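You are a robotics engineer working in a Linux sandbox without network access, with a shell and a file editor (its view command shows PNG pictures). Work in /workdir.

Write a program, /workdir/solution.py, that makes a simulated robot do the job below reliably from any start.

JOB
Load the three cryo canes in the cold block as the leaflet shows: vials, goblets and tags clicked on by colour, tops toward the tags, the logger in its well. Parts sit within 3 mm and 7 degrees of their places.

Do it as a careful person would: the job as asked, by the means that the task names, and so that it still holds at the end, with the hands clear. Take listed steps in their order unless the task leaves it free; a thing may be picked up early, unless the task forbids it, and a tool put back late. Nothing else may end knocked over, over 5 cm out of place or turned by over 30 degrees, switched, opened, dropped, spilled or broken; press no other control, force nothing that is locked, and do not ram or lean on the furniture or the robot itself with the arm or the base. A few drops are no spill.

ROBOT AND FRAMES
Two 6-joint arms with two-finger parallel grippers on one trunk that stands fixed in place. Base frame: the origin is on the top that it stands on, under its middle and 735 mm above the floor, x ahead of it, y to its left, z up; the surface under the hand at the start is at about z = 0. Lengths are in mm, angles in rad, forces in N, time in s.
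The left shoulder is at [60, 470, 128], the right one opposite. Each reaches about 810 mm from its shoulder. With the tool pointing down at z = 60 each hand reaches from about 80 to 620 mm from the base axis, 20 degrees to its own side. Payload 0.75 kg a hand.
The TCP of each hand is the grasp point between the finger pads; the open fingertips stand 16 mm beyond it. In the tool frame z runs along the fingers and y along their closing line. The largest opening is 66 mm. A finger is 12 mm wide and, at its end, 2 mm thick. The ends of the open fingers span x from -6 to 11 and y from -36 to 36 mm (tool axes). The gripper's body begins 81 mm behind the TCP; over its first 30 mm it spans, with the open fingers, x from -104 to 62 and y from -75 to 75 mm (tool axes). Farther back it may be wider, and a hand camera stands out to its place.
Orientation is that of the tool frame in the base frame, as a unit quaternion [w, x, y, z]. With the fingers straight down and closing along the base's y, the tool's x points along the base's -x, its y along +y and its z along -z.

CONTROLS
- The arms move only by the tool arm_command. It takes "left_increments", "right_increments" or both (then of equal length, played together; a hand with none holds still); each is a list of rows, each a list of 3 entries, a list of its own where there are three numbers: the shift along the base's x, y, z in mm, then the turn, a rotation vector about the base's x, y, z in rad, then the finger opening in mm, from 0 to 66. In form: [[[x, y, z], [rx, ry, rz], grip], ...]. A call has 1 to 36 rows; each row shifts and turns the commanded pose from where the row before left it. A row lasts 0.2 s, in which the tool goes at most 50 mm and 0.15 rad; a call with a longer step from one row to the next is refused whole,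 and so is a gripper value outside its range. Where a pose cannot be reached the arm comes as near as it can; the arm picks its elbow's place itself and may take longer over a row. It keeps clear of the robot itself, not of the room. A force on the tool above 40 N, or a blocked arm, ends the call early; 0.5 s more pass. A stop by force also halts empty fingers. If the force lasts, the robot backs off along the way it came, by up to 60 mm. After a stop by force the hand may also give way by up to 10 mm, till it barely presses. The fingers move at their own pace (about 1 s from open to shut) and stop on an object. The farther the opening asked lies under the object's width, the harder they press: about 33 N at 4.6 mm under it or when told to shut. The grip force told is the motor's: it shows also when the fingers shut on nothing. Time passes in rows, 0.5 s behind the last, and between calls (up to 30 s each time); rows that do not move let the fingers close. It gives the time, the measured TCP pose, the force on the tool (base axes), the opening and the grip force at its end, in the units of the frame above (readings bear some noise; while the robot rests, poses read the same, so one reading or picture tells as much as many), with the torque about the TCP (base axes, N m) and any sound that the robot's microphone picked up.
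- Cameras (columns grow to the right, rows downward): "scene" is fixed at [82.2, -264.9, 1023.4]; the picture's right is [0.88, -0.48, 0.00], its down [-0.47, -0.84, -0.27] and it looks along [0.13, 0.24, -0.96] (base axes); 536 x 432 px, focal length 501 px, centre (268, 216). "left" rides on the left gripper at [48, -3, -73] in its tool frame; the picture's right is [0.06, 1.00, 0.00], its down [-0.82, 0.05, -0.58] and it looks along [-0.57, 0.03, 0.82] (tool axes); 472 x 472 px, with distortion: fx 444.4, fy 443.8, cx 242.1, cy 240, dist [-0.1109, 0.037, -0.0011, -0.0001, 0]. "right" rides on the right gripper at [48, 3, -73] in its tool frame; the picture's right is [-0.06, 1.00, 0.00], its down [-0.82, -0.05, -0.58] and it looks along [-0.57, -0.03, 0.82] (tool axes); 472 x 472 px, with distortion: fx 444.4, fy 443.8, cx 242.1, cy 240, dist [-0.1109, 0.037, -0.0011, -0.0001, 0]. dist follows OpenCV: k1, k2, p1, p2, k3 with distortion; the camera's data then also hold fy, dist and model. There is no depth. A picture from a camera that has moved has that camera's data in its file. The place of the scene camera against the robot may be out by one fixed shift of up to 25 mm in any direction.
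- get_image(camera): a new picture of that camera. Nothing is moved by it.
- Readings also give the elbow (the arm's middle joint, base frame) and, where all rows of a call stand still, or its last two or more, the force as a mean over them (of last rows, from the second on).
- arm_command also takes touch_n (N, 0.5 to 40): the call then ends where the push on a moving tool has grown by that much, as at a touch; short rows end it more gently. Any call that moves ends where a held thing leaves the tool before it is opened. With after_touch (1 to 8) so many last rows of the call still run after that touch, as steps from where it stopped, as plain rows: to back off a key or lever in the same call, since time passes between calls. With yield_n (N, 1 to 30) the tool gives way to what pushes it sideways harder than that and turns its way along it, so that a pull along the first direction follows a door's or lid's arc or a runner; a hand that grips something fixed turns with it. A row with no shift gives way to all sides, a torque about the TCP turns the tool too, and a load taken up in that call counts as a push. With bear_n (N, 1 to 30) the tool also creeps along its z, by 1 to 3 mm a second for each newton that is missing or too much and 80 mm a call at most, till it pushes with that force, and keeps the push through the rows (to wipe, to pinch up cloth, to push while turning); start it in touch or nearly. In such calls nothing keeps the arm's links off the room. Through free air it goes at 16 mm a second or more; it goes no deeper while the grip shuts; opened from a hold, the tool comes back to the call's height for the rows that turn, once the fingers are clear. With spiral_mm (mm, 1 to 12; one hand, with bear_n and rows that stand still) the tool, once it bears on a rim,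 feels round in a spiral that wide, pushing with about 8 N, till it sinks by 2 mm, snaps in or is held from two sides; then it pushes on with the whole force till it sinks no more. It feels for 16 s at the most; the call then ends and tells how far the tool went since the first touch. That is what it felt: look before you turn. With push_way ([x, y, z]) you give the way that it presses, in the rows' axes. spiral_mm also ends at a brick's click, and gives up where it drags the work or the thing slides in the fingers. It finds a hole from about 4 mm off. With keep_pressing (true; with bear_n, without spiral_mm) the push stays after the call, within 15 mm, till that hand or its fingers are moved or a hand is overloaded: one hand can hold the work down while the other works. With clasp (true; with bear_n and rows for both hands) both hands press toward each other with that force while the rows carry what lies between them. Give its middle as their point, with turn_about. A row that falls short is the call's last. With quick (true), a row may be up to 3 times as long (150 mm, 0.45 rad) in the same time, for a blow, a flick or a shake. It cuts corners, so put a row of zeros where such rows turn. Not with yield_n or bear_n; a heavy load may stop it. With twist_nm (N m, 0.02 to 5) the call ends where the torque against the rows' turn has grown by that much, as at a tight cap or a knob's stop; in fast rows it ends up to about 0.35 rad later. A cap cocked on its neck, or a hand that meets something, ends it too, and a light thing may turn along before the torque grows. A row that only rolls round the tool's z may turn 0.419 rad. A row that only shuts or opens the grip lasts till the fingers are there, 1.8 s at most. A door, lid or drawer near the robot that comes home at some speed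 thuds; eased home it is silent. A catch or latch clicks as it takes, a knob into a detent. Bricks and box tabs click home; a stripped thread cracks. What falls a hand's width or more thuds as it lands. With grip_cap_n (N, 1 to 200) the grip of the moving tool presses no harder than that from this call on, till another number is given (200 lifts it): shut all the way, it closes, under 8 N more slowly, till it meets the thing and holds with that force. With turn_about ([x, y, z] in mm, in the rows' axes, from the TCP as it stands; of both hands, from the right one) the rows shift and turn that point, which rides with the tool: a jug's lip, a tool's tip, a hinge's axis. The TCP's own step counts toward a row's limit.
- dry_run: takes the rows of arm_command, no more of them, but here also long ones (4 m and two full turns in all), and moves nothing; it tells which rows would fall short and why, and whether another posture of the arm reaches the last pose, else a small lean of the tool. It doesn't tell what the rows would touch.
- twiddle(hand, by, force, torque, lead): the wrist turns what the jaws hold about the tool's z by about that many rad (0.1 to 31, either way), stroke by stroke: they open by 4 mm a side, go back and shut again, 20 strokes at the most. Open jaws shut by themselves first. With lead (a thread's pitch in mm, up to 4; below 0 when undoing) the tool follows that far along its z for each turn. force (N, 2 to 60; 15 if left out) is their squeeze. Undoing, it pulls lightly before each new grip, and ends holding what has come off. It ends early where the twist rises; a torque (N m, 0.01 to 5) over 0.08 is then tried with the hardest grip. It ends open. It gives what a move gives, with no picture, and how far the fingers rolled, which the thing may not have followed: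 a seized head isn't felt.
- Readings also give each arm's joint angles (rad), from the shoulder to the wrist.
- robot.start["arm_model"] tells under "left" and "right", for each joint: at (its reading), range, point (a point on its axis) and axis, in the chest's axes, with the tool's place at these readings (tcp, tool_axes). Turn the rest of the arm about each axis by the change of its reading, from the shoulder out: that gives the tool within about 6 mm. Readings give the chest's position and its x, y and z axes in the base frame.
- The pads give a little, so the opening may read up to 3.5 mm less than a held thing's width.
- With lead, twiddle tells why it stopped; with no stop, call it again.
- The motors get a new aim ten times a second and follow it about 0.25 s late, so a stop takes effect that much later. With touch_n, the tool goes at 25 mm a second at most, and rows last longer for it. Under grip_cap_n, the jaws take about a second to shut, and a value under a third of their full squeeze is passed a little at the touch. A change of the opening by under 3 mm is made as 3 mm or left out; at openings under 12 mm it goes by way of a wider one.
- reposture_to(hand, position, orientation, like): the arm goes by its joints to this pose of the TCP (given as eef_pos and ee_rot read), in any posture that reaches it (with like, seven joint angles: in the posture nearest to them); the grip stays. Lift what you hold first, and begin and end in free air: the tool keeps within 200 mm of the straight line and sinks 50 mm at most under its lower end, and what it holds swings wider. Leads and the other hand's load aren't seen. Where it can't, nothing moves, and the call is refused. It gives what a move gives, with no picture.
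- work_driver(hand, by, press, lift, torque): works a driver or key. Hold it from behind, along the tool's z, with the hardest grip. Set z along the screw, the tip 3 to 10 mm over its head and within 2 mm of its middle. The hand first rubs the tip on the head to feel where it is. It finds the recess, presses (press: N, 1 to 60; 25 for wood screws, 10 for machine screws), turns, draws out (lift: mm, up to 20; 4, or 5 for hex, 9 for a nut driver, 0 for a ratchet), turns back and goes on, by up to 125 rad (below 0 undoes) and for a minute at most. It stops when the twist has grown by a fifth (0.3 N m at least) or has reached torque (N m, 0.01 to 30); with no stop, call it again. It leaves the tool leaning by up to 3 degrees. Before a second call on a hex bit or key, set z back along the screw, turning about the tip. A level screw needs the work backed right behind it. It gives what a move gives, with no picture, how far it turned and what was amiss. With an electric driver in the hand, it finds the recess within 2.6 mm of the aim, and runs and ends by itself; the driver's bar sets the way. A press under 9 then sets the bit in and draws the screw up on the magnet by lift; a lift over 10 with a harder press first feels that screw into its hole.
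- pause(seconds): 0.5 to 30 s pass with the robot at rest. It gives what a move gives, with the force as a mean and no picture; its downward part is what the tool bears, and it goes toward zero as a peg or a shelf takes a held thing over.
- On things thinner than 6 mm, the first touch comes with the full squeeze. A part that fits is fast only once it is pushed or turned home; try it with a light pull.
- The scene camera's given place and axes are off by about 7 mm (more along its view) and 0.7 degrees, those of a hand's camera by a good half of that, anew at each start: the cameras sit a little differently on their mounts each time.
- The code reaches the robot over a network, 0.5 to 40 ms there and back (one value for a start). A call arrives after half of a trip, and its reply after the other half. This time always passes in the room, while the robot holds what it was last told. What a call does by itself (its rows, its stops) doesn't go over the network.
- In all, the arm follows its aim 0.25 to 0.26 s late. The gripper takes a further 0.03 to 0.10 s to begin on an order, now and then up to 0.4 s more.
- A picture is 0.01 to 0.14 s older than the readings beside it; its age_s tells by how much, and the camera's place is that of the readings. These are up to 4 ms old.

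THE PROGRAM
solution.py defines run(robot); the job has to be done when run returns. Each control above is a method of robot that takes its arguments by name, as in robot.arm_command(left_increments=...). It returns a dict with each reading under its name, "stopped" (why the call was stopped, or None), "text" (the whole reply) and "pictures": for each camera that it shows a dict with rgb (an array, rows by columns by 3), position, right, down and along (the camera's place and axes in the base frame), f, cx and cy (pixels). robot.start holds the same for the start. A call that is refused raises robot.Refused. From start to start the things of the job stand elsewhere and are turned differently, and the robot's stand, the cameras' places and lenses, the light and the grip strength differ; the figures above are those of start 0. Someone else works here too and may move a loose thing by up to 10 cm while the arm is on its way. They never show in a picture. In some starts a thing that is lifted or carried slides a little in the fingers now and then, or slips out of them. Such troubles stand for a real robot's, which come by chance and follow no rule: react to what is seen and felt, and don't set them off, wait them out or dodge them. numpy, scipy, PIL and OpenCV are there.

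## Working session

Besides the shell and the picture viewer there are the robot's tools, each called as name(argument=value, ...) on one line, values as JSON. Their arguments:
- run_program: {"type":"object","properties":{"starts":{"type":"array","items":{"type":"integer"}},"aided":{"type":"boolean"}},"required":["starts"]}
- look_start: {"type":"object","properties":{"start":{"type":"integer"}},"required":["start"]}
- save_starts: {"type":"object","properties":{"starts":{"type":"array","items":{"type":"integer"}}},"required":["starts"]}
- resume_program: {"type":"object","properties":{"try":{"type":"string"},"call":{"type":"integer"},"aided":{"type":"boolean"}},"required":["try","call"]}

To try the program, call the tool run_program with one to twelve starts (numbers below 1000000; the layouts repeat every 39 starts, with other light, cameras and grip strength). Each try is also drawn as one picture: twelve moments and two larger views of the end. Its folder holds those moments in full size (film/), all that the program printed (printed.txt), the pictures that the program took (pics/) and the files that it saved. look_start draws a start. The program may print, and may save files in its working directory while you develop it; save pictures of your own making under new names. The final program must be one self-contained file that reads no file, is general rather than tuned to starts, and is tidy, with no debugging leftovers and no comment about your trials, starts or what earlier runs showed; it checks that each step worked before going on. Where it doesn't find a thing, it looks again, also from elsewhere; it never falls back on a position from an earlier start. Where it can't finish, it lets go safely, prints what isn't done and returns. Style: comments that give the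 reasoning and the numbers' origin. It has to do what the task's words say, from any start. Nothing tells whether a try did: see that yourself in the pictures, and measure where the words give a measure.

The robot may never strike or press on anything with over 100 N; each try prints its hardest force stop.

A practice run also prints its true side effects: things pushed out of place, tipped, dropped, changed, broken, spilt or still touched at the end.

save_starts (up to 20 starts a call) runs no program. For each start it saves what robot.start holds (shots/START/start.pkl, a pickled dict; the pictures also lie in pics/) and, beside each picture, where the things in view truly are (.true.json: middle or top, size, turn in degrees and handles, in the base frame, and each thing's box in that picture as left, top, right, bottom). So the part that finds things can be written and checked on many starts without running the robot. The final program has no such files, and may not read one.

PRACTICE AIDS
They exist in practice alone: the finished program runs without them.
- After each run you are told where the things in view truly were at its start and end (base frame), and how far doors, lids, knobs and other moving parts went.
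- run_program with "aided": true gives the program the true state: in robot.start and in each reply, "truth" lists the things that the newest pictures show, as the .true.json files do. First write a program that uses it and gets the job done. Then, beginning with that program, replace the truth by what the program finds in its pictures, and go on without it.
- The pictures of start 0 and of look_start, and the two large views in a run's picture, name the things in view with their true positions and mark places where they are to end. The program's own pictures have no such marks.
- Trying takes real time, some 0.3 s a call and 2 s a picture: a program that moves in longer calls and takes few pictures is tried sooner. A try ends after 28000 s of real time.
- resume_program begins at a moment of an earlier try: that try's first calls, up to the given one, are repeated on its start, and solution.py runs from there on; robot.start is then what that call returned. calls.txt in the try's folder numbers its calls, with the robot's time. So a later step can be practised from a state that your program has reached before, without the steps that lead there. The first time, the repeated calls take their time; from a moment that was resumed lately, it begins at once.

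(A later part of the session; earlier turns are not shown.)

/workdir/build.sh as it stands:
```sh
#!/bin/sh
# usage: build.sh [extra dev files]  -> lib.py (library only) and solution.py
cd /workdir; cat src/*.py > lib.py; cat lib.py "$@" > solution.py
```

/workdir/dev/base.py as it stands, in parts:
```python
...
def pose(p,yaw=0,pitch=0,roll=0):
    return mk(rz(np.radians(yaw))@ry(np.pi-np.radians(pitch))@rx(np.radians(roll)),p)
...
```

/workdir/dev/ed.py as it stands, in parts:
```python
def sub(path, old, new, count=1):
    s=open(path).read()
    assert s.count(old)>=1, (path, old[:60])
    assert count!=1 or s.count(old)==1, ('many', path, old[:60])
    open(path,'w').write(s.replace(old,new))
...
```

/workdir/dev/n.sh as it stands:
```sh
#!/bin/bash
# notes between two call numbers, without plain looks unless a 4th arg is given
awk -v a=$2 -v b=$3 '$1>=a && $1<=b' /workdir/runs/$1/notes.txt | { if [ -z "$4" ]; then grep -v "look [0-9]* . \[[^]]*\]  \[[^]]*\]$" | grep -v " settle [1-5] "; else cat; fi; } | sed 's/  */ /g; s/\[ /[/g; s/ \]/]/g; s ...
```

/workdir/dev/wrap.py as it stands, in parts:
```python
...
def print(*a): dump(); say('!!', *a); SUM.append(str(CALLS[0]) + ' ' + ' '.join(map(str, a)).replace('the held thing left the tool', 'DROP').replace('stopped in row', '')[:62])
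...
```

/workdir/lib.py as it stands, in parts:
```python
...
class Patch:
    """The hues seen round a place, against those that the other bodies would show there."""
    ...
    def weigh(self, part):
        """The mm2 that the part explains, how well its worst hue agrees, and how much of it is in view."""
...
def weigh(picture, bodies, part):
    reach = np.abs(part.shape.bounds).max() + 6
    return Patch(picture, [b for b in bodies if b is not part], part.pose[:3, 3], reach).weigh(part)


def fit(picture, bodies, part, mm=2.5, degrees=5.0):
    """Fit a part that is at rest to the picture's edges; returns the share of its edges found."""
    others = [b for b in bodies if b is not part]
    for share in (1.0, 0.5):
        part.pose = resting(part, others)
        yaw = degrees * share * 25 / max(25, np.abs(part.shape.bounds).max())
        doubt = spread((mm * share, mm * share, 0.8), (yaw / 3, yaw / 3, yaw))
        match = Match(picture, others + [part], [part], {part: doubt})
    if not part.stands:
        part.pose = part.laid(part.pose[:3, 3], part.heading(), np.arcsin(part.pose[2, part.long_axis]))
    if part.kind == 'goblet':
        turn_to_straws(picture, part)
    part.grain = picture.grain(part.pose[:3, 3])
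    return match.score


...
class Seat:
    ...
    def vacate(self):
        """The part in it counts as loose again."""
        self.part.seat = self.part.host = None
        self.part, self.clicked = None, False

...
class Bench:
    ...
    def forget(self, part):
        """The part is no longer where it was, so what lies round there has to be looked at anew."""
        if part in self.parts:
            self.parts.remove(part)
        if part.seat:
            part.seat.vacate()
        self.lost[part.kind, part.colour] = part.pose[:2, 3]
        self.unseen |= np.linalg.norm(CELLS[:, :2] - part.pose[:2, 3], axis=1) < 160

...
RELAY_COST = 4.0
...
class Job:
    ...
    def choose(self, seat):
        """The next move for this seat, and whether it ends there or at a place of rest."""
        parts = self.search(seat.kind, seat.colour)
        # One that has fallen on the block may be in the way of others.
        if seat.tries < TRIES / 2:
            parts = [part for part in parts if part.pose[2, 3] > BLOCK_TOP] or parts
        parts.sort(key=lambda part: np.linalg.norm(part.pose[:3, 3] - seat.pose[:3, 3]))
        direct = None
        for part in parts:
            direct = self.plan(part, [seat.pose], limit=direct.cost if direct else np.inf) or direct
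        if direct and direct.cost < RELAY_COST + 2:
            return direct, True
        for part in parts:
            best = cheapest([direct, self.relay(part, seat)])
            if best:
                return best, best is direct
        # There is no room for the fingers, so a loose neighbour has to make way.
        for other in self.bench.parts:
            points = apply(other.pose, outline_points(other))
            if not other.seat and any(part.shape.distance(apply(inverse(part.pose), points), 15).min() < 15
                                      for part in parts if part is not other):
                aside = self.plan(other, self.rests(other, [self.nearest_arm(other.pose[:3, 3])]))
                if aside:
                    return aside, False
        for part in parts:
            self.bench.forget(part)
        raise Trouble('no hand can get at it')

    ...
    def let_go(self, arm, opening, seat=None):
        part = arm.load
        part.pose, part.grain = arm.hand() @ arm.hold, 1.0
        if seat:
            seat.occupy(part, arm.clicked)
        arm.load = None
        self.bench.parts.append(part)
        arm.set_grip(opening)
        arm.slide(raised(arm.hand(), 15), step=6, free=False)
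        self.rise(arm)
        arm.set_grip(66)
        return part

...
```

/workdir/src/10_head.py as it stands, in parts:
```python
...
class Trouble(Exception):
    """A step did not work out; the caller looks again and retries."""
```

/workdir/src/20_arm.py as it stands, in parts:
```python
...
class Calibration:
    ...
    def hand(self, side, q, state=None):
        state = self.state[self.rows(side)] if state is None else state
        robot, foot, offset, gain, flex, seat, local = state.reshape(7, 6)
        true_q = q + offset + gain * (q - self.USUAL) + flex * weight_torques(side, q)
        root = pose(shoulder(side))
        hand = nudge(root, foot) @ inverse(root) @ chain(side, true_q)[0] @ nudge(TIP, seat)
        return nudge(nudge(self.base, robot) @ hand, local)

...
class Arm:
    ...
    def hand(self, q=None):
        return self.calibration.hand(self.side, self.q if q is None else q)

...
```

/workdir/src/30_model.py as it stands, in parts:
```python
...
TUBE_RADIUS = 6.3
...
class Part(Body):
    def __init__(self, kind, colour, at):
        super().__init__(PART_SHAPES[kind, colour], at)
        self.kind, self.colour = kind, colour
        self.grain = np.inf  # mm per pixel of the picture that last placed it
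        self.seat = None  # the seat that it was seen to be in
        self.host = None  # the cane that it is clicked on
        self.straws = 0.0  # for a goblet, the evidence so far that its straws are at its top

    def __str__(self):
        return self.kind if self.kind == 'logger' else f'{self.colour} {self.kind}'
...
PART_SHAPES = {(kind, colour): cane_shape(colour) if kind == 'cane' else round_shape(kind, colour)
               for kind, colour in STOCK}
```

View /workdir/v/a.png

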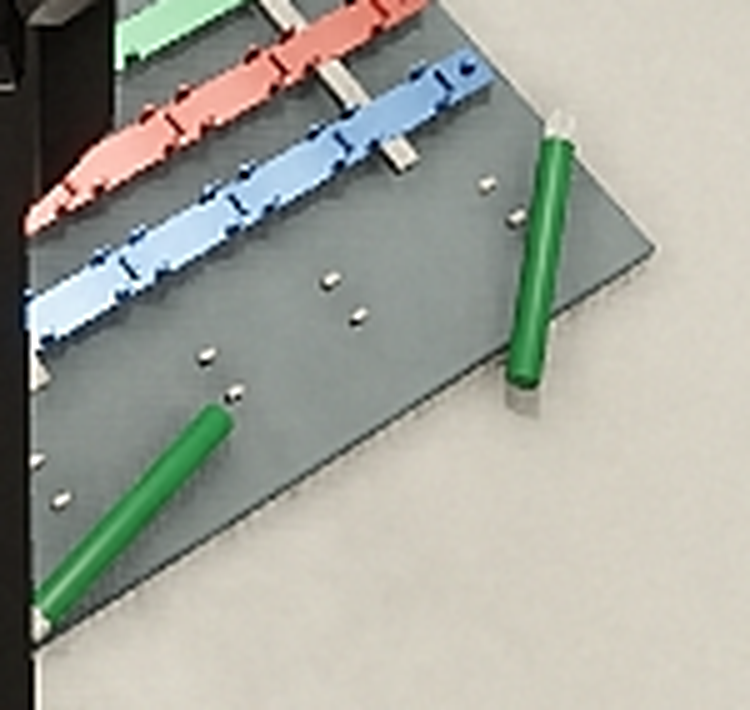

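```bash
cd /workdir; grep -n "goblet\[" runs/019_start24/notes.txt | cut -c1-420 | head; export OMP_NUM_THREADS=1; python - <<'E'
import json
for s in range(39):
    seen={}
    for cam in ('scene','right','left'):
        d=json.load(open(f'shots/{s}/pics/000_{cam}.true.json'))
        for x in (d if isinstance(d,list) else d.get('things',d)):
            if 'gob' in x['name']: seen[tuple(x['centre'])]=x['yaw']
    print(s,seen)
E
cat dev/inject.py; cat dev/data.py | head -60; cat dev/pic.py
```

```text
16:40       look 10 r [ 320. -262.   66.]  [0.1 0.3 0.2] +green goblet[ 439. -337.   14.]
98:351       look 51 l [204. -87.  67.]  [-0.2 -0.  -0.4] hold 0.86 [-6.5 -0.  -1.2] [81.5 -0.3 -8.5]  +green goblet[ 214. -348.   14.]
0 {(397.0, -415.0, 14.0): 180.0}
1 {(397.0, -315.0, 14.0): 180.0}
2 {(255.0, -493.0, 11.0): 117.0, (403.0, -457.0, 14.0): 129.0}
3 {(257.0, -315.0, 14.0): 180.0, (397.0, -315.0, 14.0): 180.0}
4 {(201.0, -346.0, 14.0): -170.0, (374.0, -368.0, 13.0): 88.0}
5 {(446.0, -355.0, 14.0): -161.0}
6 {(252.0, -382.0, 12.0): -72.0, (459.0, -366.0, 14.0): -73.0}
7 {(249.0, -457.0, 14.0): 90.0, (397.0, -415.0, 14.0): 180.0}
8 {(241.0, -431.0, 14.0): 41.0, (397.0, -415.0, 14.0): 180.0}
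9 {(257.0, -371.0, 13.0): -58.0, (448.0, -343.0, 14.0): 156.0}
10 {(257.0, -415.0, 14.0): 180.0, (430.0, -416.0, 15.0): -173.0}
11 {(257.0, -315.0, 14.0): 180.0, (397.0, -315.0, 14.0): 180.0}
12 {(245.0, -616.0, 6.0): 37.0, (424.0, -543.0, 14.0): -156.0}
13 {(217.0, -442.0, 14.0): -120.0, (397.0, -415.0, 14.0): 180.0}
14 {(311.0, -547.0, 6.0): 39.0, (397.0, -415.0, 14.0): 180.0}
15 {(257.0, -415.0, 14.0): 180.0, (360.0, -531.0, 6.0): -20.0}
16 {(255.0, -243.0, 14.0): 2.0, (413.0, -308.0, 14.0): -78.0}
17 {(299.0, -321.0, 6.0): 3.0, (459.0, -305.0, 14.0): -30.0}
18 {(236.0, -351.0, 14.0): -37.0, (434.0, -352.0, 14.0): -16.0}
19 {(257.0, -415.0, 14.0): 180.0, (397.0, -415.0, 14.0): 180.0}
20 {(397.0, -415.0, 14.0): 180.0}
21 {(219.0, -370.0, 6.0): 170.0, (409.0, -314.0, 14.0): 65.0}
22 {(251.0, -320.0, 13.0): 118.0, (376.0, -367.0, 6.0): 137.0}
23 {(257.0, -365.0, 14.0): -180.0, (471.0, -400.0, 14.0): -138.0}
24 {(230.0, -342.0, 14.0): 14.0, (438.0, -337.0, 14.0): -140.0}
25 {(265.0, -427.0, 6.0): 170.0, (456.0, -347.0, 14.0): 26.0}
26 {(267.0, -410.0, 6.0): -9.0, (401.0, -334.0, 14.0): -44.0}
27 {(218.0, -545.0, 14.0): 49.0, (425.0, -537.0, 14.0): 166.0}
28 {(313.0, -403.0, 6.0): 40.0, (380.0, -319.0, 13.0): -96.0}
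29 {(383.0, -355.0, 14.0): -180.0}
30 {(222.0, -352.0, 14.0): -130.0, (425.0, -347.0, 14.0): -21.0}
31 {(257.0, -315.0, 14.0): 180.0, (397.0, -315.0, 14.0): 180.0}
32 {(257.0, -315.0, 14.0): 180.0, (417.0, -340.0, 14.0): -12.0}
33 {(282.0, -463.0, 14.0): 87.0, (419.0, -414.0, 14.0): 177.0}
34 {(291.0, -375.0, 13.0): 101.0, (397.0, -315.0, 14.0): 180.0}
35 {(280.0, -405.0, 11.0): -119.0, (397.0, -315.0, 14.0): 180.0}
36 {(173.0, -339.0, 14.0): 159.0, (416.0, -315.0, 14.0): 0.0}
37 {(257.0, -315.0, 14.0): 180.0, (388.0, -357.0, 14.0): 25.0}
38 {(257.0, -315.0, 14.0): 180.0, (397.0, -315.0, 14.0): 180.0}

# ---- test only: made-up mishaps
import os, random
RNG = random.Random()
MODE = {}
_init = Job.__init__
def init(self, robot):
    _init(self, robot)
    RNG.seed(str(robot.start['left_eef_pos']) + str(robot.start['right_eef_pos']))
    tubes = [s for s in self.seats if s.kind in ('vial', 'goblet')]
    on = [s for s in self.seats if s.on]
    for s in RNG.sample(on, NOPRESS): MODE[str(s)] = 'nopress'
    for s in RNG.sample(tubes[:10], ONSTOP) + RNG.sample(tubes[10:], min(1, ONSTOP)): MODE[str(s)] = 'onstop'
    groups = [self.seats[:3], tubes[:10], tubes[:10], tubes[10:], self.seats[15:18], self.seats[18:], tubes[:10], self.seats[15:18]]
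    for g in RNG.sample(groups, DROPS): MODE[str(RNG.choice(g))] = 'drop'
    say('MODE', MODE)
Job.__init__ = init
_insert = Job.insert
def insert(self, plan, seat):
    mode = MODE.pop(str(seat), None); arm = plan.arm
    if mode: say('INJECT', mode, seat)
    if mode == 'drop':
        goal = self.lifted(arm, rolled_like(plan.part, seat.pose, plan.end) @ inverse(arm.hold))
        self.rise(arm); postures = self.route(arm, goal)
        arm.follow(postures[:max(1, int(len(postures) * RNG.random() ** 0.7 + 0.5))])
        say('   dropping at', (arm.hand() @ arm.hold)[:3, 3])
        arm.set_grip(arm.width + 8); arm.set_grip(0)
        raise Trouble('DROP injected')
    if not mode: return _insert(self, plan, seat)
    at, perched, home = seat.at, PERCHED[seat.kind], Arm.press_home
    if mode == 'onstop':
        seat.at = pose((RNG.choice((-1, 1)) * 3.6, 0, 1.5)) @ at; PERCHED[seat.kind] = 9
    else: Arm.press_home = lambda *a: None
    try: return _insert(self, plan, seat)
    finally: seat.at, PERCHED[seat.kind], Arm.press_home = at, perched, home
Job.insert = insert
import sys, glob, pickle, os; sys.path.insert(0,'/workdir')
from util import loadpic, mont
from lib import *
np.set_printoptions(precision=2,suppress=True,linewidth=200)
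def looks(run):
    """(file, look entry, truth) for every hand look of a run"""
    L=pickle.load(open(f'/workdir/runs/{run}/log.pkl','rb')); out=[]; last=None
    files=sorted((f for f in glob.glob(f'/workdir/runs/{run}/pics/*.png') if not os.path.basename(f).startswith('000')),key=lambda f:int(os.path.basename(f).split('_')[0])); k=-1
    for e in L:
        if e['kind']=='call' and e['name']=='get_image': last=e; k+=1
        if e['kind']=='look' and k<len(files): out.append((files[k],e,last['r'].get('truth')))
    return out
def picture(f,e):
    p=Picture(loadpic(f)); p.hide_robot(); p.pose=e['pose'].copy(); p.rgb=loadpic(f)['rgb']; return p
def rect(p,centre,yaw,half,s,z):
    a=np.arange(-half[0],half[0],1/s); b=np.arange(half[1],-half[1],-1/s)
    X=np.stack(np.broadcast_arrays(a[None],b[:,None],0),-1)@rot_z(yaw).T+[centre[0],centre[1],z]
    uv=p.project(X).astype(np.float32); im=cv2.remap(p.rgb,uv[...,0],uv[...,1],cv2.INTER_CUBIC)
    for t in range(-int(half[0])//5*5,int(half[0]),5):
        u=int((t+half[0])*s); cv2.line(im,(u,0),(u,10 if t%10==0 else 5),(255,255,0),1)
        if t%10==0: cv2.putText(im,str(t),(u-10,22),0,.35,(255,255,0),1)
    return im

RUNS=['009_start1','009_start12']+['010_start%d'%i for i in (0,2,3,5,8,11,14,16,21,23,27,34)]
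def shift_of(run):
    for f,e,t in looks(run):
        for x in t or []:
            if x['name']=='red cane': return x['centre'][1]+225
def true_part(x,dy):
    c=np.array(x['centre'])-[0,dy,0]; w=x['name'].split(); kind=w[-1]; yaw=np.radians(x['yaw'])
    colour={'logger':'yellow','goblet':'green'}.get(kind,w[0])
    if (kind,colour) not in STOCK: return None
    if kind=='cane': return Part(kind,colour,pose(c-[0,0,6],rot_z(yaw+np.pi)))
    if kind in('tag','logger'): return Part(kind,colour,pose(c))
    return Part(kind,colour,pose(c+[0,0,.4],rot_z(yaw+np.pi)@rot_y(np.pi/2)))
def overlay(p,parts,centre,half,s=4,bodies=None):
    """zoomed crop round a pixel with the parts' visible edges"""
    x0,y0=int(centre[0]-half[0]),int(centre[1]-half[1])
    M=np.array([[s,0,-x0*s+(s-1)/2],[0,s,-y0*s+(s-1)/2]],float)
    im=cv2.warpAffine(p.rgb,M,(2*half[0]*s,2*half[1]*s),flags=cv2.INTER_CUBIC)
    im=(255*(im/255.)**.7).astype(np.uint8)
    for q in parts:
        o=Outline.of(p,(bodies or [KIT])+[q] if q not in (bodies or []) else bodies,[q],0)
        if o:
            for v in p.project(o.points)@M[:,:2].T+M[:,2]: cv2.circle(im,(int(round(v[0])),int(round(v[1]))),1,(255,255,0),-1)
    return im
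def save(ims,name='a',cols=None):
    cols=cols or len(ims); h=max(i.shape[0] for i in ims); w=max(i.shape[1] for i in ims)
    ims=[np.pad(i,((0,h-i.shape[0]),(0,w-i.shape[1]),(0,0))) for i in ims]; ims+=[0*ims[0]]*(-len(ims)%cols)
    cv2.imwrite(f'/workdir/v/{name}.png',np.vstack([np.hstack(ims[k:k+cols]) for k in range(0,len(ims),cols)])[...,::-1])

import lib
class Load(pickle.Unpickler):
    def persistent_load(s,k): return PART_SHAPES[k[1]] if k[0]=='s' else k[1] and getattr(lib,k[1])
def state(run,n): return Load(open(f'/workdir/runs/{run}/state_{n}.pkl','rb')).load()
from data import *
# run:look[:x,y,z,half] ... ; O=0 hides the overlay
ims=[]; size=int(os.environ.get('S',400))
for a in sys.argv[1:]:
    w=a.split(':')
    run='0'+w[0].replace('_','_start'); f,e,t=looks(run)[int(w[1])]; p=picture(f,e); p.hidden[:]=False
    P=[Part(*y[:3]) for y in e['parts']]+([Part(*e['load'])] if e['load'] else []); B=[KIT,LEAFLET]+P
    if len(w)>2 and w[2].startswith('L'): c=p.project(P[-1].pose[:3,3]); h=int(w[2][1:])
    elif len(w)>2: x,y,z,h=map(float,w[2].split(',')); c=p.project(np.array([x,y,z])); h=int(h)
    else: c,h=(236,236),236
    s=max(1,round(size/2/h)); im=overlay(p,[q for q in P if len(w)<4],c,(h,h),s,B); im=cv2.resize(im,(size,size),interpolation=cv2.INTER_AREA)
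    cv2.putText(im,w[1],(4,16),0,.5,(255,255,255),1); ims.append(im)
save(ims,cols=min(1200//size,len(ims)))
```

```bash
cd /workdir; cp -r src src_bak19; cat dev/ed.py; PYTHONPATH=dev python - <<'E'
from ed import *
sub(F,'''def fit(picture, bodies, part, mm=2.5, degrees=5.0):
    """Fit a part that is at rest to the picture's edges; returns the share of its edges found."""
    others = [b for b in bodies if b is not part]
''','''def slide_goblet(picture, others, goblet):
    """Shift a goblet along itself to where it covers most of its colour; its long edges fit anywhere."""
    # A stretch of it that was left uncovered may have been taken for a tag.
    others = [body for body in others if body.shape is not PART_SHAPES['tag', goblet.colour] or body.seat]
    patch, start = Patch(picture, others, goblet.pose[:3, 3], 130), goblet.pose

    def gain(shift):
        goblet.pose = start @ pose((0, 0, shift))
        # A shift has to gain a quarter of the area that one end sweeps over.
        return patch.weigh(goblet)[0] - abs(shift) * TUBE_RADIUS / 2

    shift = max(range(-69, 70, 3), key=gain)
    goblet.pose = start @ pose((0, 0, shift))
    if abs(shift) > 6:
        goblet.straws = 0.0


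def fit(picture, bodies, part, mm=2.5, degrees=5.0):
    """Fit a part that is at rest to the picture's edges; returns the share of its edges found."""
    others = [b for b in bodies if b is not part]
    if part.kind == 'goblet':
        slide_goblet(picture, others, part)
''')
sub(M,'''        self.straws = 0.0  # for a goblet, the evidence so far that its straws are at its top
''','''        self.straws = 0.0  # for a goblet, the evidence so far that its straws are at its top
        self.balked = False  # whether it lies where it would not click
''')
sub(J,'''        if direct and direct.cost < RELAY_COST + 2:
''','''        # One that would not click may have been misjudged, and on the bare mat it can be seen better.
        if direct and direct.part.balked:
            direct.cost += 30
        if direct and direct.cost < RELAY_COST + 2:
''')
sub(J,'''        part.pose, part.grain = arm.hand() @ arm.hold, 1.0
''','''        part.pose, part.grain, part.balked = arm.hand() @ arm.hold, 1.0, False
''')
sub(J,'''            seat.vacate()
            raise Trouble('it did not click')''','''            seat.part.balked, seat.part.straws = True, 0.0
            seat.vacate()
            raise Trouble('it did not click')''')
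E
./build.sh dev/wrap.py; python -c "import lib"; df -h /workdir | tail -1
```

```text
def sub(path, old, new, count=1):
    s=open(path).read()
    assert s.count(old)>=1, (path, old[:60])
    assert count!=1 or s.count(old)==1, ('many', path, old[:60])
    open(path,'w').write(s.replace(old,new))
def between(path, a, b, new):
    """replace from the start of a up to (not including) b"""
    s=open(path).read(); assert s.count(a)==1,(s.count(a),a); i=s.index(a); j=s.index(b,i+1) if b else len(s)
    open(path,'w').write(s[:i]+new+s[j:])
H,A,M,S,F,R,B,J=['/workdir/src/'+n+'.py' for n in '10_head 20_arm 30_model 40_see 50_find 60_room 70_bench 80_job'.split()]
/dev/vda        252G  1.8G   80G   3% /
```

run_program(starts=[63,6,9,10,18,19,20,25])

```text
start 63: the program ran to its end; ended at 13304 s after 9058 calls; force stops 1, the hardest at 44 N; side effects: none; picture: runs/021_start63/film.png
truly, at the start (base frame, mm): red cane middle [325.0, -225.0, 22.0], turned 180.0 degrees; blue cane middle [325.0, -265.0, 22.0], turned 180.0 degrees; green cane middle [325.0, -185.0, 22.0], turned 180.0 degrees; temperature logger middle [448.0, -114.0, 31.0], turned -12.0 degrees; red vial middle [173.0, 228.0, 14.0], turned -16.0 degrees; red vial middle [314.0, 235.0, 14.0], turned -90.0 degrees; red vial middle [439.0, 316.0, 14.0], turned -140.0 degrees; blue vial middle [177.0, 359.0, 14.0], turned -111.0 degrees; blue vial middle [272.0, 235.0, 14.0], turned -90.0 degrees; blue vial middle [356.0, 235.0, 14.0], turned 90.0 degrees; blue vial middle [398.0, 235.0, 14.0], turned -90.0 degrees; straw goblet middle [230.0, -342.0, 14.0], turned 14.0 degrees; straw goblet middle [438.0, -337.0, 14.0], turned -140.0 degrees; red tag middle [366.0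, 91.0, 15.0], turned 55.0 degrees; blue tag middle [368.0, 182.0, 15.0], turned -104.0 degrees; green tag middle [437.0, 207.0, 15.0], turned 169.0 degrees
truly, at the end (base frame, mm): red cane middle [205.0, 22.0, 37.0], turned -90.0 degrees; blue cane middle [241.0, 20.0, 36.0], turned -90.0 degrees; green cane middle [277.0, 19.0, 36.0], turned -90.0 degrees; temperature logger middle [308.0, -106.0, 53.0], turned -32.0 degrees; red vial middle [205.0, -39.0, 39.0], turned -90.0 degrees; red vial middle [205.0, -92.0, 38.0], turned -90.0 degrees; red vial middle [204.0, 120.0, 41.0], turned -90.0 degrees; red vial middle [204.0, 67.0, 40.0], turned -90.0 degrees; red vial middle [205.0, 14.0, 39.0], turned -90.0 degrees; blue vial middle [241.0, -94.0, 38.0], turned -90.0 degrees; blue vial middle [242.0, 118.0, 38.0], turned -90.0 degrees; blue vial middle [241.0, -41.0, 38.0], turned -90.0 degrees; blue vial middle [242.0, 65.0, 38.0], turned -90.0 degrees; blue vial middle [241.0, 12.0, 38.0], turned -90.0 degrees; straw goblet middle [277.0, -49.0, 38.0], turned -90.0 degrees; straw goblet middle [277.0, 79.0, 38.0], turned -90.0 degrees
real 10221 cpu 411 calls 9057 ['213 red vial no. 4: it is no longer where it was', '1065 green goblet no. 1: it lies otherwise than it seemed', '1159 green goblet no. 1 tamped True', '1208 red tag: it is no longer where it was', '1743 red vial no. 2: it was not found', '2152 red vial no. 2: it was not found', '2597 red vial no. 2: it was not found', '3035 red vial no. 2: it was not found']

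start 6: the program ran to its end; ended at 922 s after 2160 calls; force stops 0; side effects: none; picture: runs/021_start6/film.png
truly, at the start (base frame, mm): red cane middle [325.0, -225.0, 22.0], turned 180.0 degrees; blue cane middle [325.0, -265.0, 22.0], turned 180.0 degrees; green cane middle [325.0, -185.0, 22.0], turned 180.0 degrees; temperature logger middle [449.0, -79.0, 31.0], turned -9.0 degrees; red vial middle [228.0, 202.0, 14.0], turned -9.0 degrees; red vial middle [272.0, 315.0, 14.0], turned 90.0 degrees; red vial middle [314.0, 235.0, 14.0], turned -90.0 degrees; red vial middle [334.0, 368.0, 14.0], turned -170.0 degrees; red vial middle [430.0, 393.0, 14.0], turned -107.0 degrees; blue vial middle [217.0, 388.0, 14.0], turned -32.0 degrees; blue vial middle [272.0, 235.0, 14.0], turned -90.0 degrees; blue vial middle [314.0, 315.0, 14.0], turned -90.0 degrees; blue vial middle [356.0, 235.0, 14.0], turned 90.0 degrees; blue vial middle [464.0, 293.0, 14.0], turned -40.0 degrees; straw goblet middle [252.0, -382.0, 12.0], turned -72.0 degrees; straw goblet middle [459.0, -366.0, 14.0], turned -73.0 degrees
truly, at the end (base frame, mm): red cane middle [205.0, 21.0, 36.0], turned -90.0 degrees; blue cane middle [241.0, 21.0, 36.0], turned -90.0 degrees; green cane middle [277.0, 21.0, 36.0], turned -90.0 degrees; temperature logger middle [307.0, -105.0, 53.0], turned -69.0 degrees; red vial middle [205.0, -93.0, 38.0], turned -90.0 degrees; red vial middle [204.0, 66.0, 38.0], turned -90.0 degrees; red vial middle [204.0, 119.0, 38.0], turned -90.0 degrees; red vial middle [205.0, 13.0, 38.0], turned -90.0 degrees; red vial middle [205.0, -40.0, 38.0], turned -90.0 degrees; blue vial middle [241.0, -93.0, 38.0], turned -90.0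 degrees; blue vial middle [241.0, 119.0, 38.0], turned -90.0 degrees; blue vial middle [241.0, 13.0, 38.0], turned -90.0 degrees; blue vial middle [241.0, 66.0, 38.0], turned -90.0 degrees; blue vial middle [241.0, -40.0, 38.0], turned -90.0 degrees; straw goblet middle [277.0, 81.0, 38.0], turned -90.0 degrees; straw goblet middle [276.0, -47.0, 38.0], turned -90.0 degrees
real 1104 cpu 100 calls 2160 ['576 blue vial no. 5: it could not be made out', '1168 blue vial no. 5: it could not be made out', '1966 green goblet no. 1 tamped True', '2085 blue tag tamped True']

start 9: the program ran to its end; ended at 879 s after 713 calls; force stops 0; side effects: none; picture: runs/021_start9/film.png
truly, at the start (base frame, mm): red cane middle [325.0, -225.0, 22.0], turned 180.0 degrees; blue cane middle [325.0, -265.0, 22.0], turned 180.0 degrees; green cane middle [325.0, -185.0, 22.0], turned 180.0 degrees; temperature logger middle [447.0, -98.0, 31.0], turned -100.0 degrees; red vial middle [188.0, 259.0, 14.0], turned 65.0 degrees; red vial middle [285.0, 412.0, 12.0], turned 108.0 degrees; red vial middle [314.0, 235.0, 14.0], turned -90.0 degrees; red vial middle [380.0, 303.0, 14.0], turned 70.0 degrees; red vial middle [413.0, 397.0, 14.0], turned -167.0 degrees; blue vial middle [173.0, 339.0, 14.0], turned 102.0 degrees; blue vial middle [268.0, 205.0, 14.0], turned -174.0 degrees; blue vial middle [321.0, 397.0, 14.0], turned 164.0 degrees; blue vial middle [356.0, 235.0, 14.0], turned 90.0 degrees; blue vial middle [464.0, 278.0, 14.0], turned -14.0 degrees; straw goblet middle [257.0, -371.0, 13.0], turned -58.0 degrees; straw goblet middle [448.0, -343.0, 14.0], turned 156.0 degrees
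truly, at the end (base frame, mm): red cane middle [205.0, 21.0, 36.0], turned -90.0 degrees; blue cane middle [240.0, 21.0, 36.0], turned -90.0 degrees; green cane middle [277.0, 20.0, 36.0], turned -90.0 degrees; temperature logger middle [308.0, -104.0, 53.0], turned -120.0 degrees; red vial middle [205.0, 119.0, 38.0], turned -90.0 degrees; red vial middle [205.0, -40.0, 38.0], turned -90.0 degrees; red vial middle [205.0, 66.0, 38.0], turned -90.0 degrees; red vial middle [205.0, -93.0, 38.0], turned -90.0 degrees; red vial middle [205.0, 13.0, 38.0], turned -90.0 degrees; blue vial middle [240.0, 13.0, 38.0], turned -90.0 degrees; blue vial middle [240.0, -93.0, 38.0], turned -90.0 degrees; blue vial middle [241.0, 66.0, 38.0], turned -90.0 degrees; blue vial middle [241.0, 119.0, 38.0], turned -90.0 degrees; blue vial middle [240.0, -40.0, 38.0], turned -90.0 degrees; straw goblet middle [277.0, -48.0, 38.0], turned -90.0 degrees; straw goblet middle [277.0, 80.0, 38.0], turned -90.0 degrees
real 957 cpu 91 calls 713 []

start 10: the program ran to its end; ended at 863 s after 657 calls; force stops 0; side effects: none; picture: runs/021_start10/film.png
truly, at the start (base frame, mm): red cane middle [325.0, -325.0, 22.0], turned 180.0 degrees; blue cane middle [325.0, -365.0, 22.0], turned 180.0 degrees; green cane middle [325.0, -285.0, 22.0], turned 180.0 degrees; temperature logger middle [435.0, -162.0, 31.0], turned 156.0 degrees; red vial middle [230.0, 135.0, 14.0], turned -90.0 degrees; red vial middle [276.0, 185.0, 14.0], turned 0.0 degrees; red vial middle [314.0, 135.0, 14.0], turned -90.0 degrees; red vial middle [356.0, 215.0, 14.0], turned -90.0 degrees; red vial middle [447.0, 267.0, 14.0], turned -105.0 degrees; blue vial middle [219.0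, 267.0, 14.0], turned -33.0 degrees; blue vial middle [272.0, 135.0, 14.0], turned -90.0 degrees; blue vial middle [367.0, 106.0, 14.0], turned 45.0 degrees; blue vial middle [416.0, 101.0, 14.0], turned 79.0 degrees; straw goblet middle [257.0, -415.0, 14.0], turned 180.0 degrees; straw goblet middle [430.0, -416.0, 15.0], turned -173.0 degrees; red tag middle [365.0, 15.0, 15.0], turned -90.0 degrees
truly, at the end (base frame, mm): red cane middle [205.0, -79.0, 36.0], turned -90.0 degrees; blue cane middle [241.0, -79.0, 36.0], turned -90.0 degrees; green cane middle [278.0, -81.0, 36.0], turned -90.0 degrees; temperature logger middle [308.0, -206.0, 53.0], turned 137.0 degrees; red vial middle [205.0, 19.0, 38.0], turned -90.0 degrees; red vial middle [205.0, -193.0, 38.0], turned -90.0 degrees; red vial middle [205.0, -34.0, 38.0], turned -90.0 degrees; red vial middle [205.0, -87.0, 38.0], turned -90.0 degrees; red vial middle [205.0, -140.0, 38.0], turned -90.0 degrees; blue vial middle [241.0, -87.0, 38.0], turned -90.0 degrees; blue vial middle [241.0, 19.0, 38.0], turned -90.0 degrees; blue vial middle [241.0, -140.0, 38.0], turned -90.0 degrees; blue vial middle [241.0, -193.0, 38.0], turned -90.0 degrees; blue vial middle [241.0, -34.0, 38.0], turned -90.0 degrees; straw goblet middle [278.0, -21.0, 38.0], turned -90.0 degrees; straw goblet middle [278.0, -149.0, 38.0], turned -90.0 degrees
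real 952 cpu 89 calls 657 []

start 18: the program ran to its end; ended at 841 s after 2386 calls; force stops 0; side effects: none; picture: runs/021_start18/film.png
truly, at the start (base frame, mm): red cane middle [325.0, -225.0, 22.0], turned 180.0 degrees; blue cane middle [325.0, -265.0, 22.0], turned 180.0 degrees; green cane middle [325.0, -185.0, 22.0], turned 180.0 degrees; temperature logger middle [358.0, -31.0, 31.0], turned 133.0 degrees; red vial middle [120.0, 248.0, 6.0], turned 102.0 degrees; red vial middle [337.0, 455.0, 6.0], turned -48.0 degrees; red vial middle [314.0, 235.0, 14.0], turned -90.0 degrees; red vial middle [356.0, 315.0, 14.0], turned -90.0 degrees; red vial middle [452.0, 274.0, 14.0], turned -141.0 degrees; blue vial middle [193.0, 354.0, 14.0], turned -53.0 degrees; blue vial middle [272.0, 235.0, 14.0], turned -90.0 degrees; blue vial middle [314.0, 315.0, 14.0], turned -90.0 degrees; blue vial middle [356.0, 235.0, 14.0], turned 90.0 degrees; blue vial middle [398.0, 235.0, 14.0], turned -90.0 degrees; straw goblet middle [236.0, -351.0, 14.0], turned -37.0 degrees; straw goblet middle [434.0, -352.0, 14.0], turned -16.0 degrees
truly, at the end (base frame, mm): red cane middle [205.0, 19.0, 36.0], turned -90.0 degrees; blue cane middle [242.0, 21.0, 36.0], turned -90.0 degrees; green cane middle [277.0, 21.0, 36.0], turned -90.0 degrees; temperature logger middle [309.0, -105.0, 53.0], turned 134.0 degrees; red vial middle [206.0, -95.0, 38.0], turned -90.0 degrees; red vial middle [206.0, -42.0, 38.0], turned -90.0 degrees; red vial middle [205.0, 117.0, 38.0], turned -90.0 degrees; red vial middle [205.0, 64.0, 38.0], turned -90.0 degrees; red vial middle [205.0, 11.0, 38.0], turned -90.0 degrees; blue vial middle [241.0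, -93.0, 38.0], turned -90.0 degrees; blue vial middle [242.0, 119.0, 38.0], turned -90.0 degrees; blue vial middle [241.0, -40.0, 38.0], turned -90.0 degrees; blue vial middle [242.0, 66.0, 38.0], turned -90.0 degrees; blue vial middle [242.0, 13.0, 38.0], turned -90.0 degrees; straw goblet middle [277.0, -47.0, 38.0], turned -90.0 degrees; straw goblet middle [277.0, 81.0, 38.0], turned -90.0 degrees
real 1045 cpu 98 calls 2386 ['628 blue vial no. 5: it could not be made out', '1223 blue vial no. 5: it could not be made out', '2257 green goblet no. 2 tamped True']

start 19: the program ran to its end; ended at 897 s after 640 calls; force stops 0; side effects: none; picture: runs/021_start19/film.png
truly, at the start (base frame, mm): red cane middle [325.0, -325.0, 22.0], turned 180.0 degrees; blue cane middle [325.0, -365.0, 22.0], turned 180.0 degrees; green cane middle [325.0, -285.0, 22.0], turned 180.0 degrees; temperature logger middle [447.0, -157.0, 31.0], turned 85.0 degrees; red vial middle [206.0, 150.0, 14.0], turned 142.0 degrees; red vial middle [272.0, 215.0, 14.0], turned 90.0 degrees; red vial middle [314.0, 135.0, 14.0], turned -90.0 degrees; red vial middle [356.0, 215.0, 14.0], turned -90.0 degrees; red vial middle [450.0, 298.0, 14.0], turned -74.0 degrees; blue vial middle [221.0, 273.0, 14.0], turned 162.0 degrees; blue vial middle [272.0, 135.0, 14.0], turned -90.0 degrees; blue vial middle [333.0, 309.0, 6.0], turned 4.0 degrees; blue vial middle [356.0, 135.0, 14.0], turned 90.0 degrees; blue vial middle [449.0, 156.0, 14.0], turned -131.0 degrees; straw goblet middle [257.0, -415.0, 14.0], turned 180.0 degrees; straw goblet middle [397.0, -415.0, 14.0], turned 180.0 degrees
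truly, at the end (base frame, mm): red cane middle [205.0, -79.0, 36.0], turned -90.0 degrees; blue cane middle [241.0, -79.0, 36.0], turned -90.0 degrees; green cane middle [277.0, -80.0, 36.0], turned -90.0 degrees; temperature logger middle [307.0, -205.0, 53.0], turned 124.0 degrees; red vial middle [205.0, -140.0, 38.0], turned -90.0 degrees; red vial middle [206.0, -34.0, 38.0], turned -90.0 degrees; red vial middle [206.0, 19.0, 38.0], turned -90.0 degrees; red vial middle [205.0, -87.0, 38.0], turned -90.0 degrees; red vial middle [205.0, -193.0, 38.0], turned -90.0 degrees; blue vial middle [241.0, -140.0, 38.0], turned -91.0 degrees; blue vial middle [241.0, 19.0, 38.0], turned -91.0 degrees; blue vial middle [241.0, -193.0, 38.0], turned -90.0 degrees; blue vial middle [241.0, -34.0, 38.0], turned -90.0 degrees; blue vial middle [241.0, -87.0, 38.0], turned -91.0 degrees; straw goblet middle [277.0, -20.0, 38.0], turned -90.0 degrees; straw goblet middle [277.0, -148.0, 38.0], turned -90.0 degrees
real 993 cpu 102 calls 640 ['543 red tag tamped True']

start 20: the program ran to its end; ended at 886 s after 909 calls; force stops 0; side effects: none; picture: runs/021_start20/film.png
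truly, at the start (base frame, mm): red cane middle [325.0, -325.0, 22.0], turned 180.0 degrees; blue cane middle [325.0, -365.0, 22.0], turned 180.0 degrees; green cane middle [325.0, -285.0, 22.0], turned 180.0 degrees; temperature logger middle [399.0, -178.0, 31.0], turned -141.0 degrees; red vial middle [198.0, 132.0, 14.0], turned 133.0 degrees; red vial middle [272.0, 215.0, 14.0], turned 90.0 degrees; red vial middle [314.0, 135.0, 14.0], turned -90.0 degrees; red vial middle [356.0, 215.0, 14.0], turned -90.0 degrees; red vial middle [396.0, 283.0, 14.0], turned 48.0 degrees; blue vial middle [151.0, 217.0, 6.0], turned 91.0 degrees; blue vial middle [272.0, 135.0, 14.0], turned -90.0 degrees; blue vial middle [294.0, 311.0, 6.0], turned -178.0 degrees; blue vial middle [356.0, 135.0, 14.0], turned 90.0 degrees; blue vial middle [458.0, 172.0, 14.0], turned -35.0 degrees; straw goblet middle [397.0, -415.0, 14.0], turned 180.0 degrees; red tag middle [365.0, 15.0, 15.0], turned -90.0 degrees
truly, at the end (base frame, mm): red cane middle [204.0, -79.0, 36.0], turned -90.0 degrees; blue cane middle [241.0, -79.0, 36.0], turned -90.0 degrees; green cane middle [276.0, -79.0, 36.0], turned -90.0 degrees; temperature logger middle [308.0, -204.0, 53.0], turned -121.0 degrees; red vial middle [204.0, -193.0, 38.0], turned -90.0 degrees; red vial middle [204.0, -34.0, 38.0], turned -90.0 degrees; red vial middle [204.0, 19.0, 38.0], turned -90.0 degrees; red vial middle [204.0, -87.0, 38.0], turned -90.0 degrees; red vial middle [204.0, -140.0, 38.0], turned -91.0 degrees; blue vial middle [241.0, -140.0, 38.0], turned -90.0 degrees; blue vial middle [241.0, 19.0, 38.0], turned -90.0 degrees; blue vial middle [241.0, -193.0, 38.0], turned -90.0 degrees; blue vial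 middle [241.0, -34.0, 38.0], turned -90.0 degrees; blue vial middle [241.0, -87.0, 38.0], turned -90.0 degrees; straw goblet middle [276.0, -147.0, 38.0], turned -90.0 degrees; straw goblet middle [276.0, -19.0, 38.0], turned -90.0 degrees
real 990 cpu 108 calls 909 ['216 red vial no. 4: the left arm fell short']

start 25: the program ran to its end; ended at 803 s after 714 calls; force stops 0; side effects: none; picture: runs/021_start25/film.png
truly, at the start (base frame, mm): red cane middle [325.0, -225.0, 22.0], turned 180.0 degrees; blue cane middle [325.0, -265.0, 22.0], turned 180.0 degrees; green cane middle [325.0, -185.0, 22.0], turned 180.0 degrees; temperature logger middle [388.0, -122.0, 31.0], turned 76.0 degrees; red vial middle [230.0, 235.0, 14.0], turned -90.0 degrees; red vial middle [272.0, 315.0, 14.0], turned 90.0 degrees; red vial middle [314.0, 235.0, 14.0], turned -90.0 degrees; red vial middle [356.0, 315.0, 14.0], turned -90.0 degrees; red vial middle [485.0, 351.0, 13.0], turned -171.0 degrees; blue vial middle [226.0, 383.0, 14.0], turned -159.0 degrees; blue vial middle [272.0, 235.0, 14.0], turned -90.0 degrees; blue vial middle [307.0, 379.0, 14.0], turned 130.0 degrees; blue vial middle [356.0, 235.0, 14.0], turned 90.0 degrees; blue vial middle [428.0, 253.0, 14.0], turned -26.0 degrees; straw goblet middle [265.0, -427.0, 6.0], turned 170.0 degrees; straw goblet middle [456.0, -347.0, 14.0], turned 26.0 degrees
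truly, at the end (base frame, mm): red cane middle [204.0, 20.0, 36.0], turned -90.0 degrees; blue cane middle [241.0, 19.0, 36.0], turned -90.0 degrees; green cane middle [277.0, 19.0, 36.0], turned -90.0 degrees; temperature logger middle [307.0, -105.0, 53.0], turned 96.0 degrees; red vial middle [204.0, 118.0, 38.0], turned -89.0 degrees; red vial middle [204.0, 12.0, 38.0], turned -90.0 degrees; red vial middle [204.0, 65.0, 38.0], turned -90.0 degrees; red vial middle [204.0, -41.0, 38.0], turned -90.0 degrees; red vial middle [204.0, -94.0, 38.0], turned -90.0 degrees; blue vial middle [241.0, -95.0, 38.0], turned -90.0 degrees; blue vial middle [241.0, 117.0, 38.0], turned -90.0 degrees; blue vial middle [241.0, -42.0, 38.0], turned -90.0 degrees; blue vial middle [241.0, 64.0, 38.0], turned -90.0 degrees; blue vial middle [241.0, 11.0, 38.0], turned -90.0 degrees; straw goblet middle [277.0, -49.0, 38.0], turned -90.0 degrees; straw goblet middle [277.0, 79.0, 38.0], turned -90.0 degrees
real 860 cpu 53 calls 714 ['265 red vial no. 5: the left arm fell short']
```

```bash
cd /workdir; W=210 dev/n.sh 021_start63 1195 1400 all | head -90; grep -n '!!' runs/021_start63/notes.txt | tail -32 | cut -c1-120
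```

```text
1199 look 103 r [276. -51. 66.] [0.2 0.1 0.2]
1199 sighting green goblet [-0.1 0.3 0.3 0.2 0. -0.2]
1199 sighting green cane [-0.5 -1.3 -0.1 0. 0.1 -0.]
1199 == red tag [205. 155.] left from [366. 90. 15.] cost 0.3 direct [0. 0. -2.8] 29 lean [0, 0] t 643 0.0
1204 look 104 l [360. 109. 64.] [-0.3 -0. -0.2]
1208 look 105 l [369. 91. 28.] UNLOCATED [0.1 -0. -0.1] -red tag[366. 90. 15.]
1208 !! red tag: it is no longer where it was
1214 look 106 l [360. 153. 204.] [0.8 0. -0.8] +red tag[382. 23. 15.]
1214 == red tag [205. 155.] left from [382. 23. 15.] cost 0.3 direct [0. 0. -2.8] 29 lean [0, 0] t 668 0.6
1216 look 107 l [401. 37. 65.] [-0. -0.3 -0.3]
1220 look 108 l [384. 23. 30.] [0. 0. 0.2]
1222 settle 1 1.1 [-0.2 1.1 -0.7]
1228 look 109 l [208. 159. 67.] [-0.2 0.6 0.4] hold 0.68 [-1.8 -0. -3.7] [-0.1 -0.1 -89.8] 
1230 look 110 l [206. 158. 47.] [0.2 -0. -0.] hold 0.63 [-1.9 -0. -3.4] [-0.7 -0. -89.3] 
1233 settle 3 0.5 [-0. -0. -2.3]
1234 look 111 l [204. 157. 45.] [-0.3 -0.2 -0.1] hold 0.64 [-2. 0. -3.2] [-0.9 -0.1 -89.1] 
1235 press 8.0 calls 0 F [-0.1 -1.9 6.9] moved [0. 0. 0.] at [206.4 155.8 38.6]
1236 heard snap
1236 press 34.0 calls 1 F [-2. 1.9 16.4] clicked moved [-0.8 0.1 -1.3] at [205.6 155.9 37.3]
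1242 look 112 l [207. 156. 64.] [-0.1 0.1 -0.2]
1242 sighting red tag [-0.1 0.1 -0.1 0.2 -0.2 -0.]
1242 sighting red cane [0.8 0.6 -0.3 -0.1 -1.6 0.]
1242 == blue tag [241. 157.] left from [368. 182. 15.] cost 0.0 direct [0. 0. -2.8] 29 lean [0, 0] t 701 0.0
1244 look 113 l [356. 198. 63.] [0.5 -0. -0.]
1248 look 114 l [371. 183. 29.] [-0.1 0.1 0.1]
1250 settle 1 0.3 [0. 0.2 -0.4]
1254 settle 3 4.2 [2.4 -1.8 1.8]
1259 look 115 l [245. 157. 70.] [-0.3 -0.1 0.6] hold 0.66 [2.6 0.1 -0.8] [0.6 -0.4 -89.2] 
1261 look 116 l [244. 155. 49.] [0. 0.1 -0.1] hold 0.67 [2.6 0.1 -0.6] [0.3 -0.6 -89.3] 
1262 settle 1 0.5 [-0.1 -0.1 -2.2]
1263 look 117 l [242. 155. 48.] [0.2 0.1 -0.1] hold 0.64 [2.5 0.1 -0.3] [0.2 -0.8 -89.2] 
1264 press 8.0 calls 0 F [1.1 -4.1 12.2] moved [0. 0. 0.] at [242.1 156.5 38.8]
1265 heard snap
1265 press 34.0 calls 1 F [0.4 -3.8 18.2] clicked moved [-0.4 0.1 -1.] at [241.7 156.6 37.8]
1271 look 118 l [244. 154. 64.] [-0. -0.1 0.1]
1271 sighting blue tag [-0. 0. -0.1 0.2 -0.3 -0.]
1271 sighting blue cane [0.5 0.8 -0.2 -0.1 -1. -0.1]
1271 == green tag [276. 155.] left from [437. 207. 15.] cost 0.0 direct [0. 0. -2.8] 29 lean [0, 0] t 731 0.0
1273 look 119 l [418. 208. 64.] [0.1 -0.1 -0.1]
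1277 look 120 l [440. 208. 28.] UNLOCATED [-0. -0. -0.]
1281 settle 3 0.5 [-0.3 0.1 -1.6]
1287 look 121 l [280. 155. 67.] [-0.2 0.2 0.2] hold 0.63 [1.9 -0. -2.9] [0.4 -0.4 -89.4] 
1289 look 122 l [278. 155. 47.] [0.1 0.2 0.2] hold 0.67 [1.9 0. -2.7] [-0.1 -0.7 -89.3] 
1294 settle 5 0.5 [-0.3 0.2 1.7]
1295 look 123 l [277. 154. 49.] [0.1 -0.1 -0.1] hold 0.68 [1.9 0.1 -2.6] [-0.2 -0.9 -89.1] 
1297 press 8.0 calls 1 F [-0.1 0.7 7.9] moved [0.1 -0.1 -0.2] at [276.8 154.8 39.2]
1299 heard snap
1299 press 34.0 calls 2 F [1.4 -1.8 23.7] clicked moved [0.1 0.5 -1.5] at [276.9 155.3 37.7]
1305 look 124 l [277. 153. 63.] [-0.1 -0.1 -0.]
1305 sighting green tag [0. 0.1 0.2 0.3 -0.2 0.]
1305 sighting green cane [-0.2 -0.9 -0.1 -0. -0.2 0.]
1305 == logger [308. -105.] right from [448. -114. 31.] cost 0.3 direct [0. 0. 6.2] 31 lean [0, 0] t 770 0.0
1310 look 125 r [443. -121. 64.] [0.2 0.1 0.2]
1314 look 126 r [448. -114. 53.] [-0.4 0. -0.1]
1321 look 127 r [307. -105. 93.] [0.3 0.7 0.6] hold 0.86 [-0.6 -0.1 5.7] [0.8 0.5 -89.] 
1323 look 128 r [307. -106. 75.] [0. 0. -0.] hold 0.84 [-0.7 -0.2 5.8] [0.8 0.8 -88.9] 
1324 look 129 r [307. -106. 75.] [-0. 0. 0.1] hold 0.86 [-0.7 -0.2 5.9] [0.8 0.8 -88.9] 
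1326 press 8.0 calls 1 F [1.3 2.8 8.7] moved [-0. 0. -0.2] at [308. -105.1 53.]
1330 look 130 r [308. -107. 73.] [-0. 0.2 0.1]
1330 sighting logger [-0.3 -0.3 0.5 0.5 -0.1 0.]
1335 look 131 l [231. 158. 169.] [-0.4 -0.2 -0.3]
1335 sighting red cane [0.7 0.5 -0. -0. -0.4 -0.]
1335 sighting blue cane [0.6 0.8 0.2 0. -1.4 -0.]
1335 sighting green cane [-0.2 -0.9 0. -0. -2. -0.1]
1335 sighting red vial [0.2 0.1 -0.1 -1.4 -0. -0.1]
1335 sighting red vial [0.1 0.2 -0. -0.1 0. -0.4]
1335 sighting red vial [0. 0. -0. -0.2 0. -0.1]
1335 sighting red vial [-0. -0.1 0.1 -0.5 -0. -0.3]
1335 sighting blue vial [-0.1 -0. -0.1 -1.1 0. 0.3]
1335 sighting blue vial [-0. -0. 0. -0.4 0. 0.1]
1335 sighting blue vial [-0. -0.1 0.1 -0.3 0. 0.5]
1335 sighting blue vial [-0.1 -0. -0. 1. 0. -1.]
1335 sighting green goblet [2.7 -0.3 0.2 -0.1 0. 0.]
1335 sighting red tag [0. -0. 0. -0.3 -0.3 0.]
1335 sighting blue tag [-0.1 -0.1 0.1 -0.3 0.2 0.]
1335 sighting green tag [0.2 -0. -0. -0. -0.9 -0.]
1340 look 132 r [226. -110. 158.] [-0.4 -0.1 0.1]
1340 sighting red cane [0.7 0.4 0.2 -0. 0.4 0.]
1340 sighting blue cane [0.7 0.7 0.2 -0. -1.5 -0.]
1340 sighting green cane [-0.1 -0.9 -0.1 0. -1.6 -0.]
1340 sighting red vial False
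1340 sighting red vial [-0. -0. -0.1 -1. -0. 0.2]
1340 sighting red vial [-0. 0.1 -0.1 -0.1 0. -0.]
1340 sighting red vial False
1340 sighting blue vial False
1340 sighting blue vial [-0. -0. -0. -0.8 0. 0.3]
1340 sighting blue vial [-0. 0. -0.1 -0.3 0. 0.2]
1340 sighting blue vial False
1340 sighting green goblet [1.9 -0.4 0.1 0. -0. 0.8]
1340 sighting green goblet [-0.2 -0.2 0.1 0.4 0. 0.3]
1619:7220 !! blue vial no. 2: it was not found
1714:7644 !! blue vial no. 2: it was not found
1805:8060 !! blue vial no. 2: it was not found
1893:8460 !! blue vial no. 2: it was not found
1985:8871 !! blue vial no. 2: it was not found
2016:9009 !! blue vial no. 2: the left arm fell short
2017:9012 !! blue vial no. 2: no free way for the left arm
2018:9015 !! blue vial no. 2: no free way for the left arm
2019:9018 !! blue vial no. 2: no free way for the left arm
2020:9020 !! blue vial no. 2: no free way for the left arm
2021:9023 !! blue vial no. 2: no free way for the left arm
2022:9025 !! blue vial no. 5: no free way for the left arm
2023:9027 !! blue vial no. 5: no free way for the left arm
2024:9029 !! blue vial no. 5: no free way for the left arm
2025:9031 !! blue vial no. 5: no free way for the left arm
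2026:9033 !! blue vial no. 5: no free way for the left arm
2027:9035 !! blue vial no. 5: no free way for the left arm
2028:9037 !! blue vial no. 5: no free way for the left arm
2029:9039 !! blue vial no. 5: no free way for the left arm
2030:9041 !! blue vial no. 5: no free way for the left arm
2031:9043 !! blue vial no. 5: no free way for the left arm
2032:9045 !! blue vial no. 5: no free way for the left arm
2033:9047 !! looking over the block: no free way for the left arm
2034:9049 !! looking over the block: no free way for the left arm
2035:9051 !! looking over the block: no free way for the left arm
2036:9053 !! withdrawing: no free way for the left arm
2037:9055 !! withdrawing: no free way for the left arm
2038:9057 !! withdrawing: no free way for the left arm
2039:9057 !! Not done: the red vial no. 2 is not in its place.
2040:9057 !! Not done: the red vial no. 5 is not in its place.
2041:9057 !! Not done: the blue vial no. 2 is not in its place.
2042:9057 !! Not done: the blue vial no. 5 is not in its place.
```

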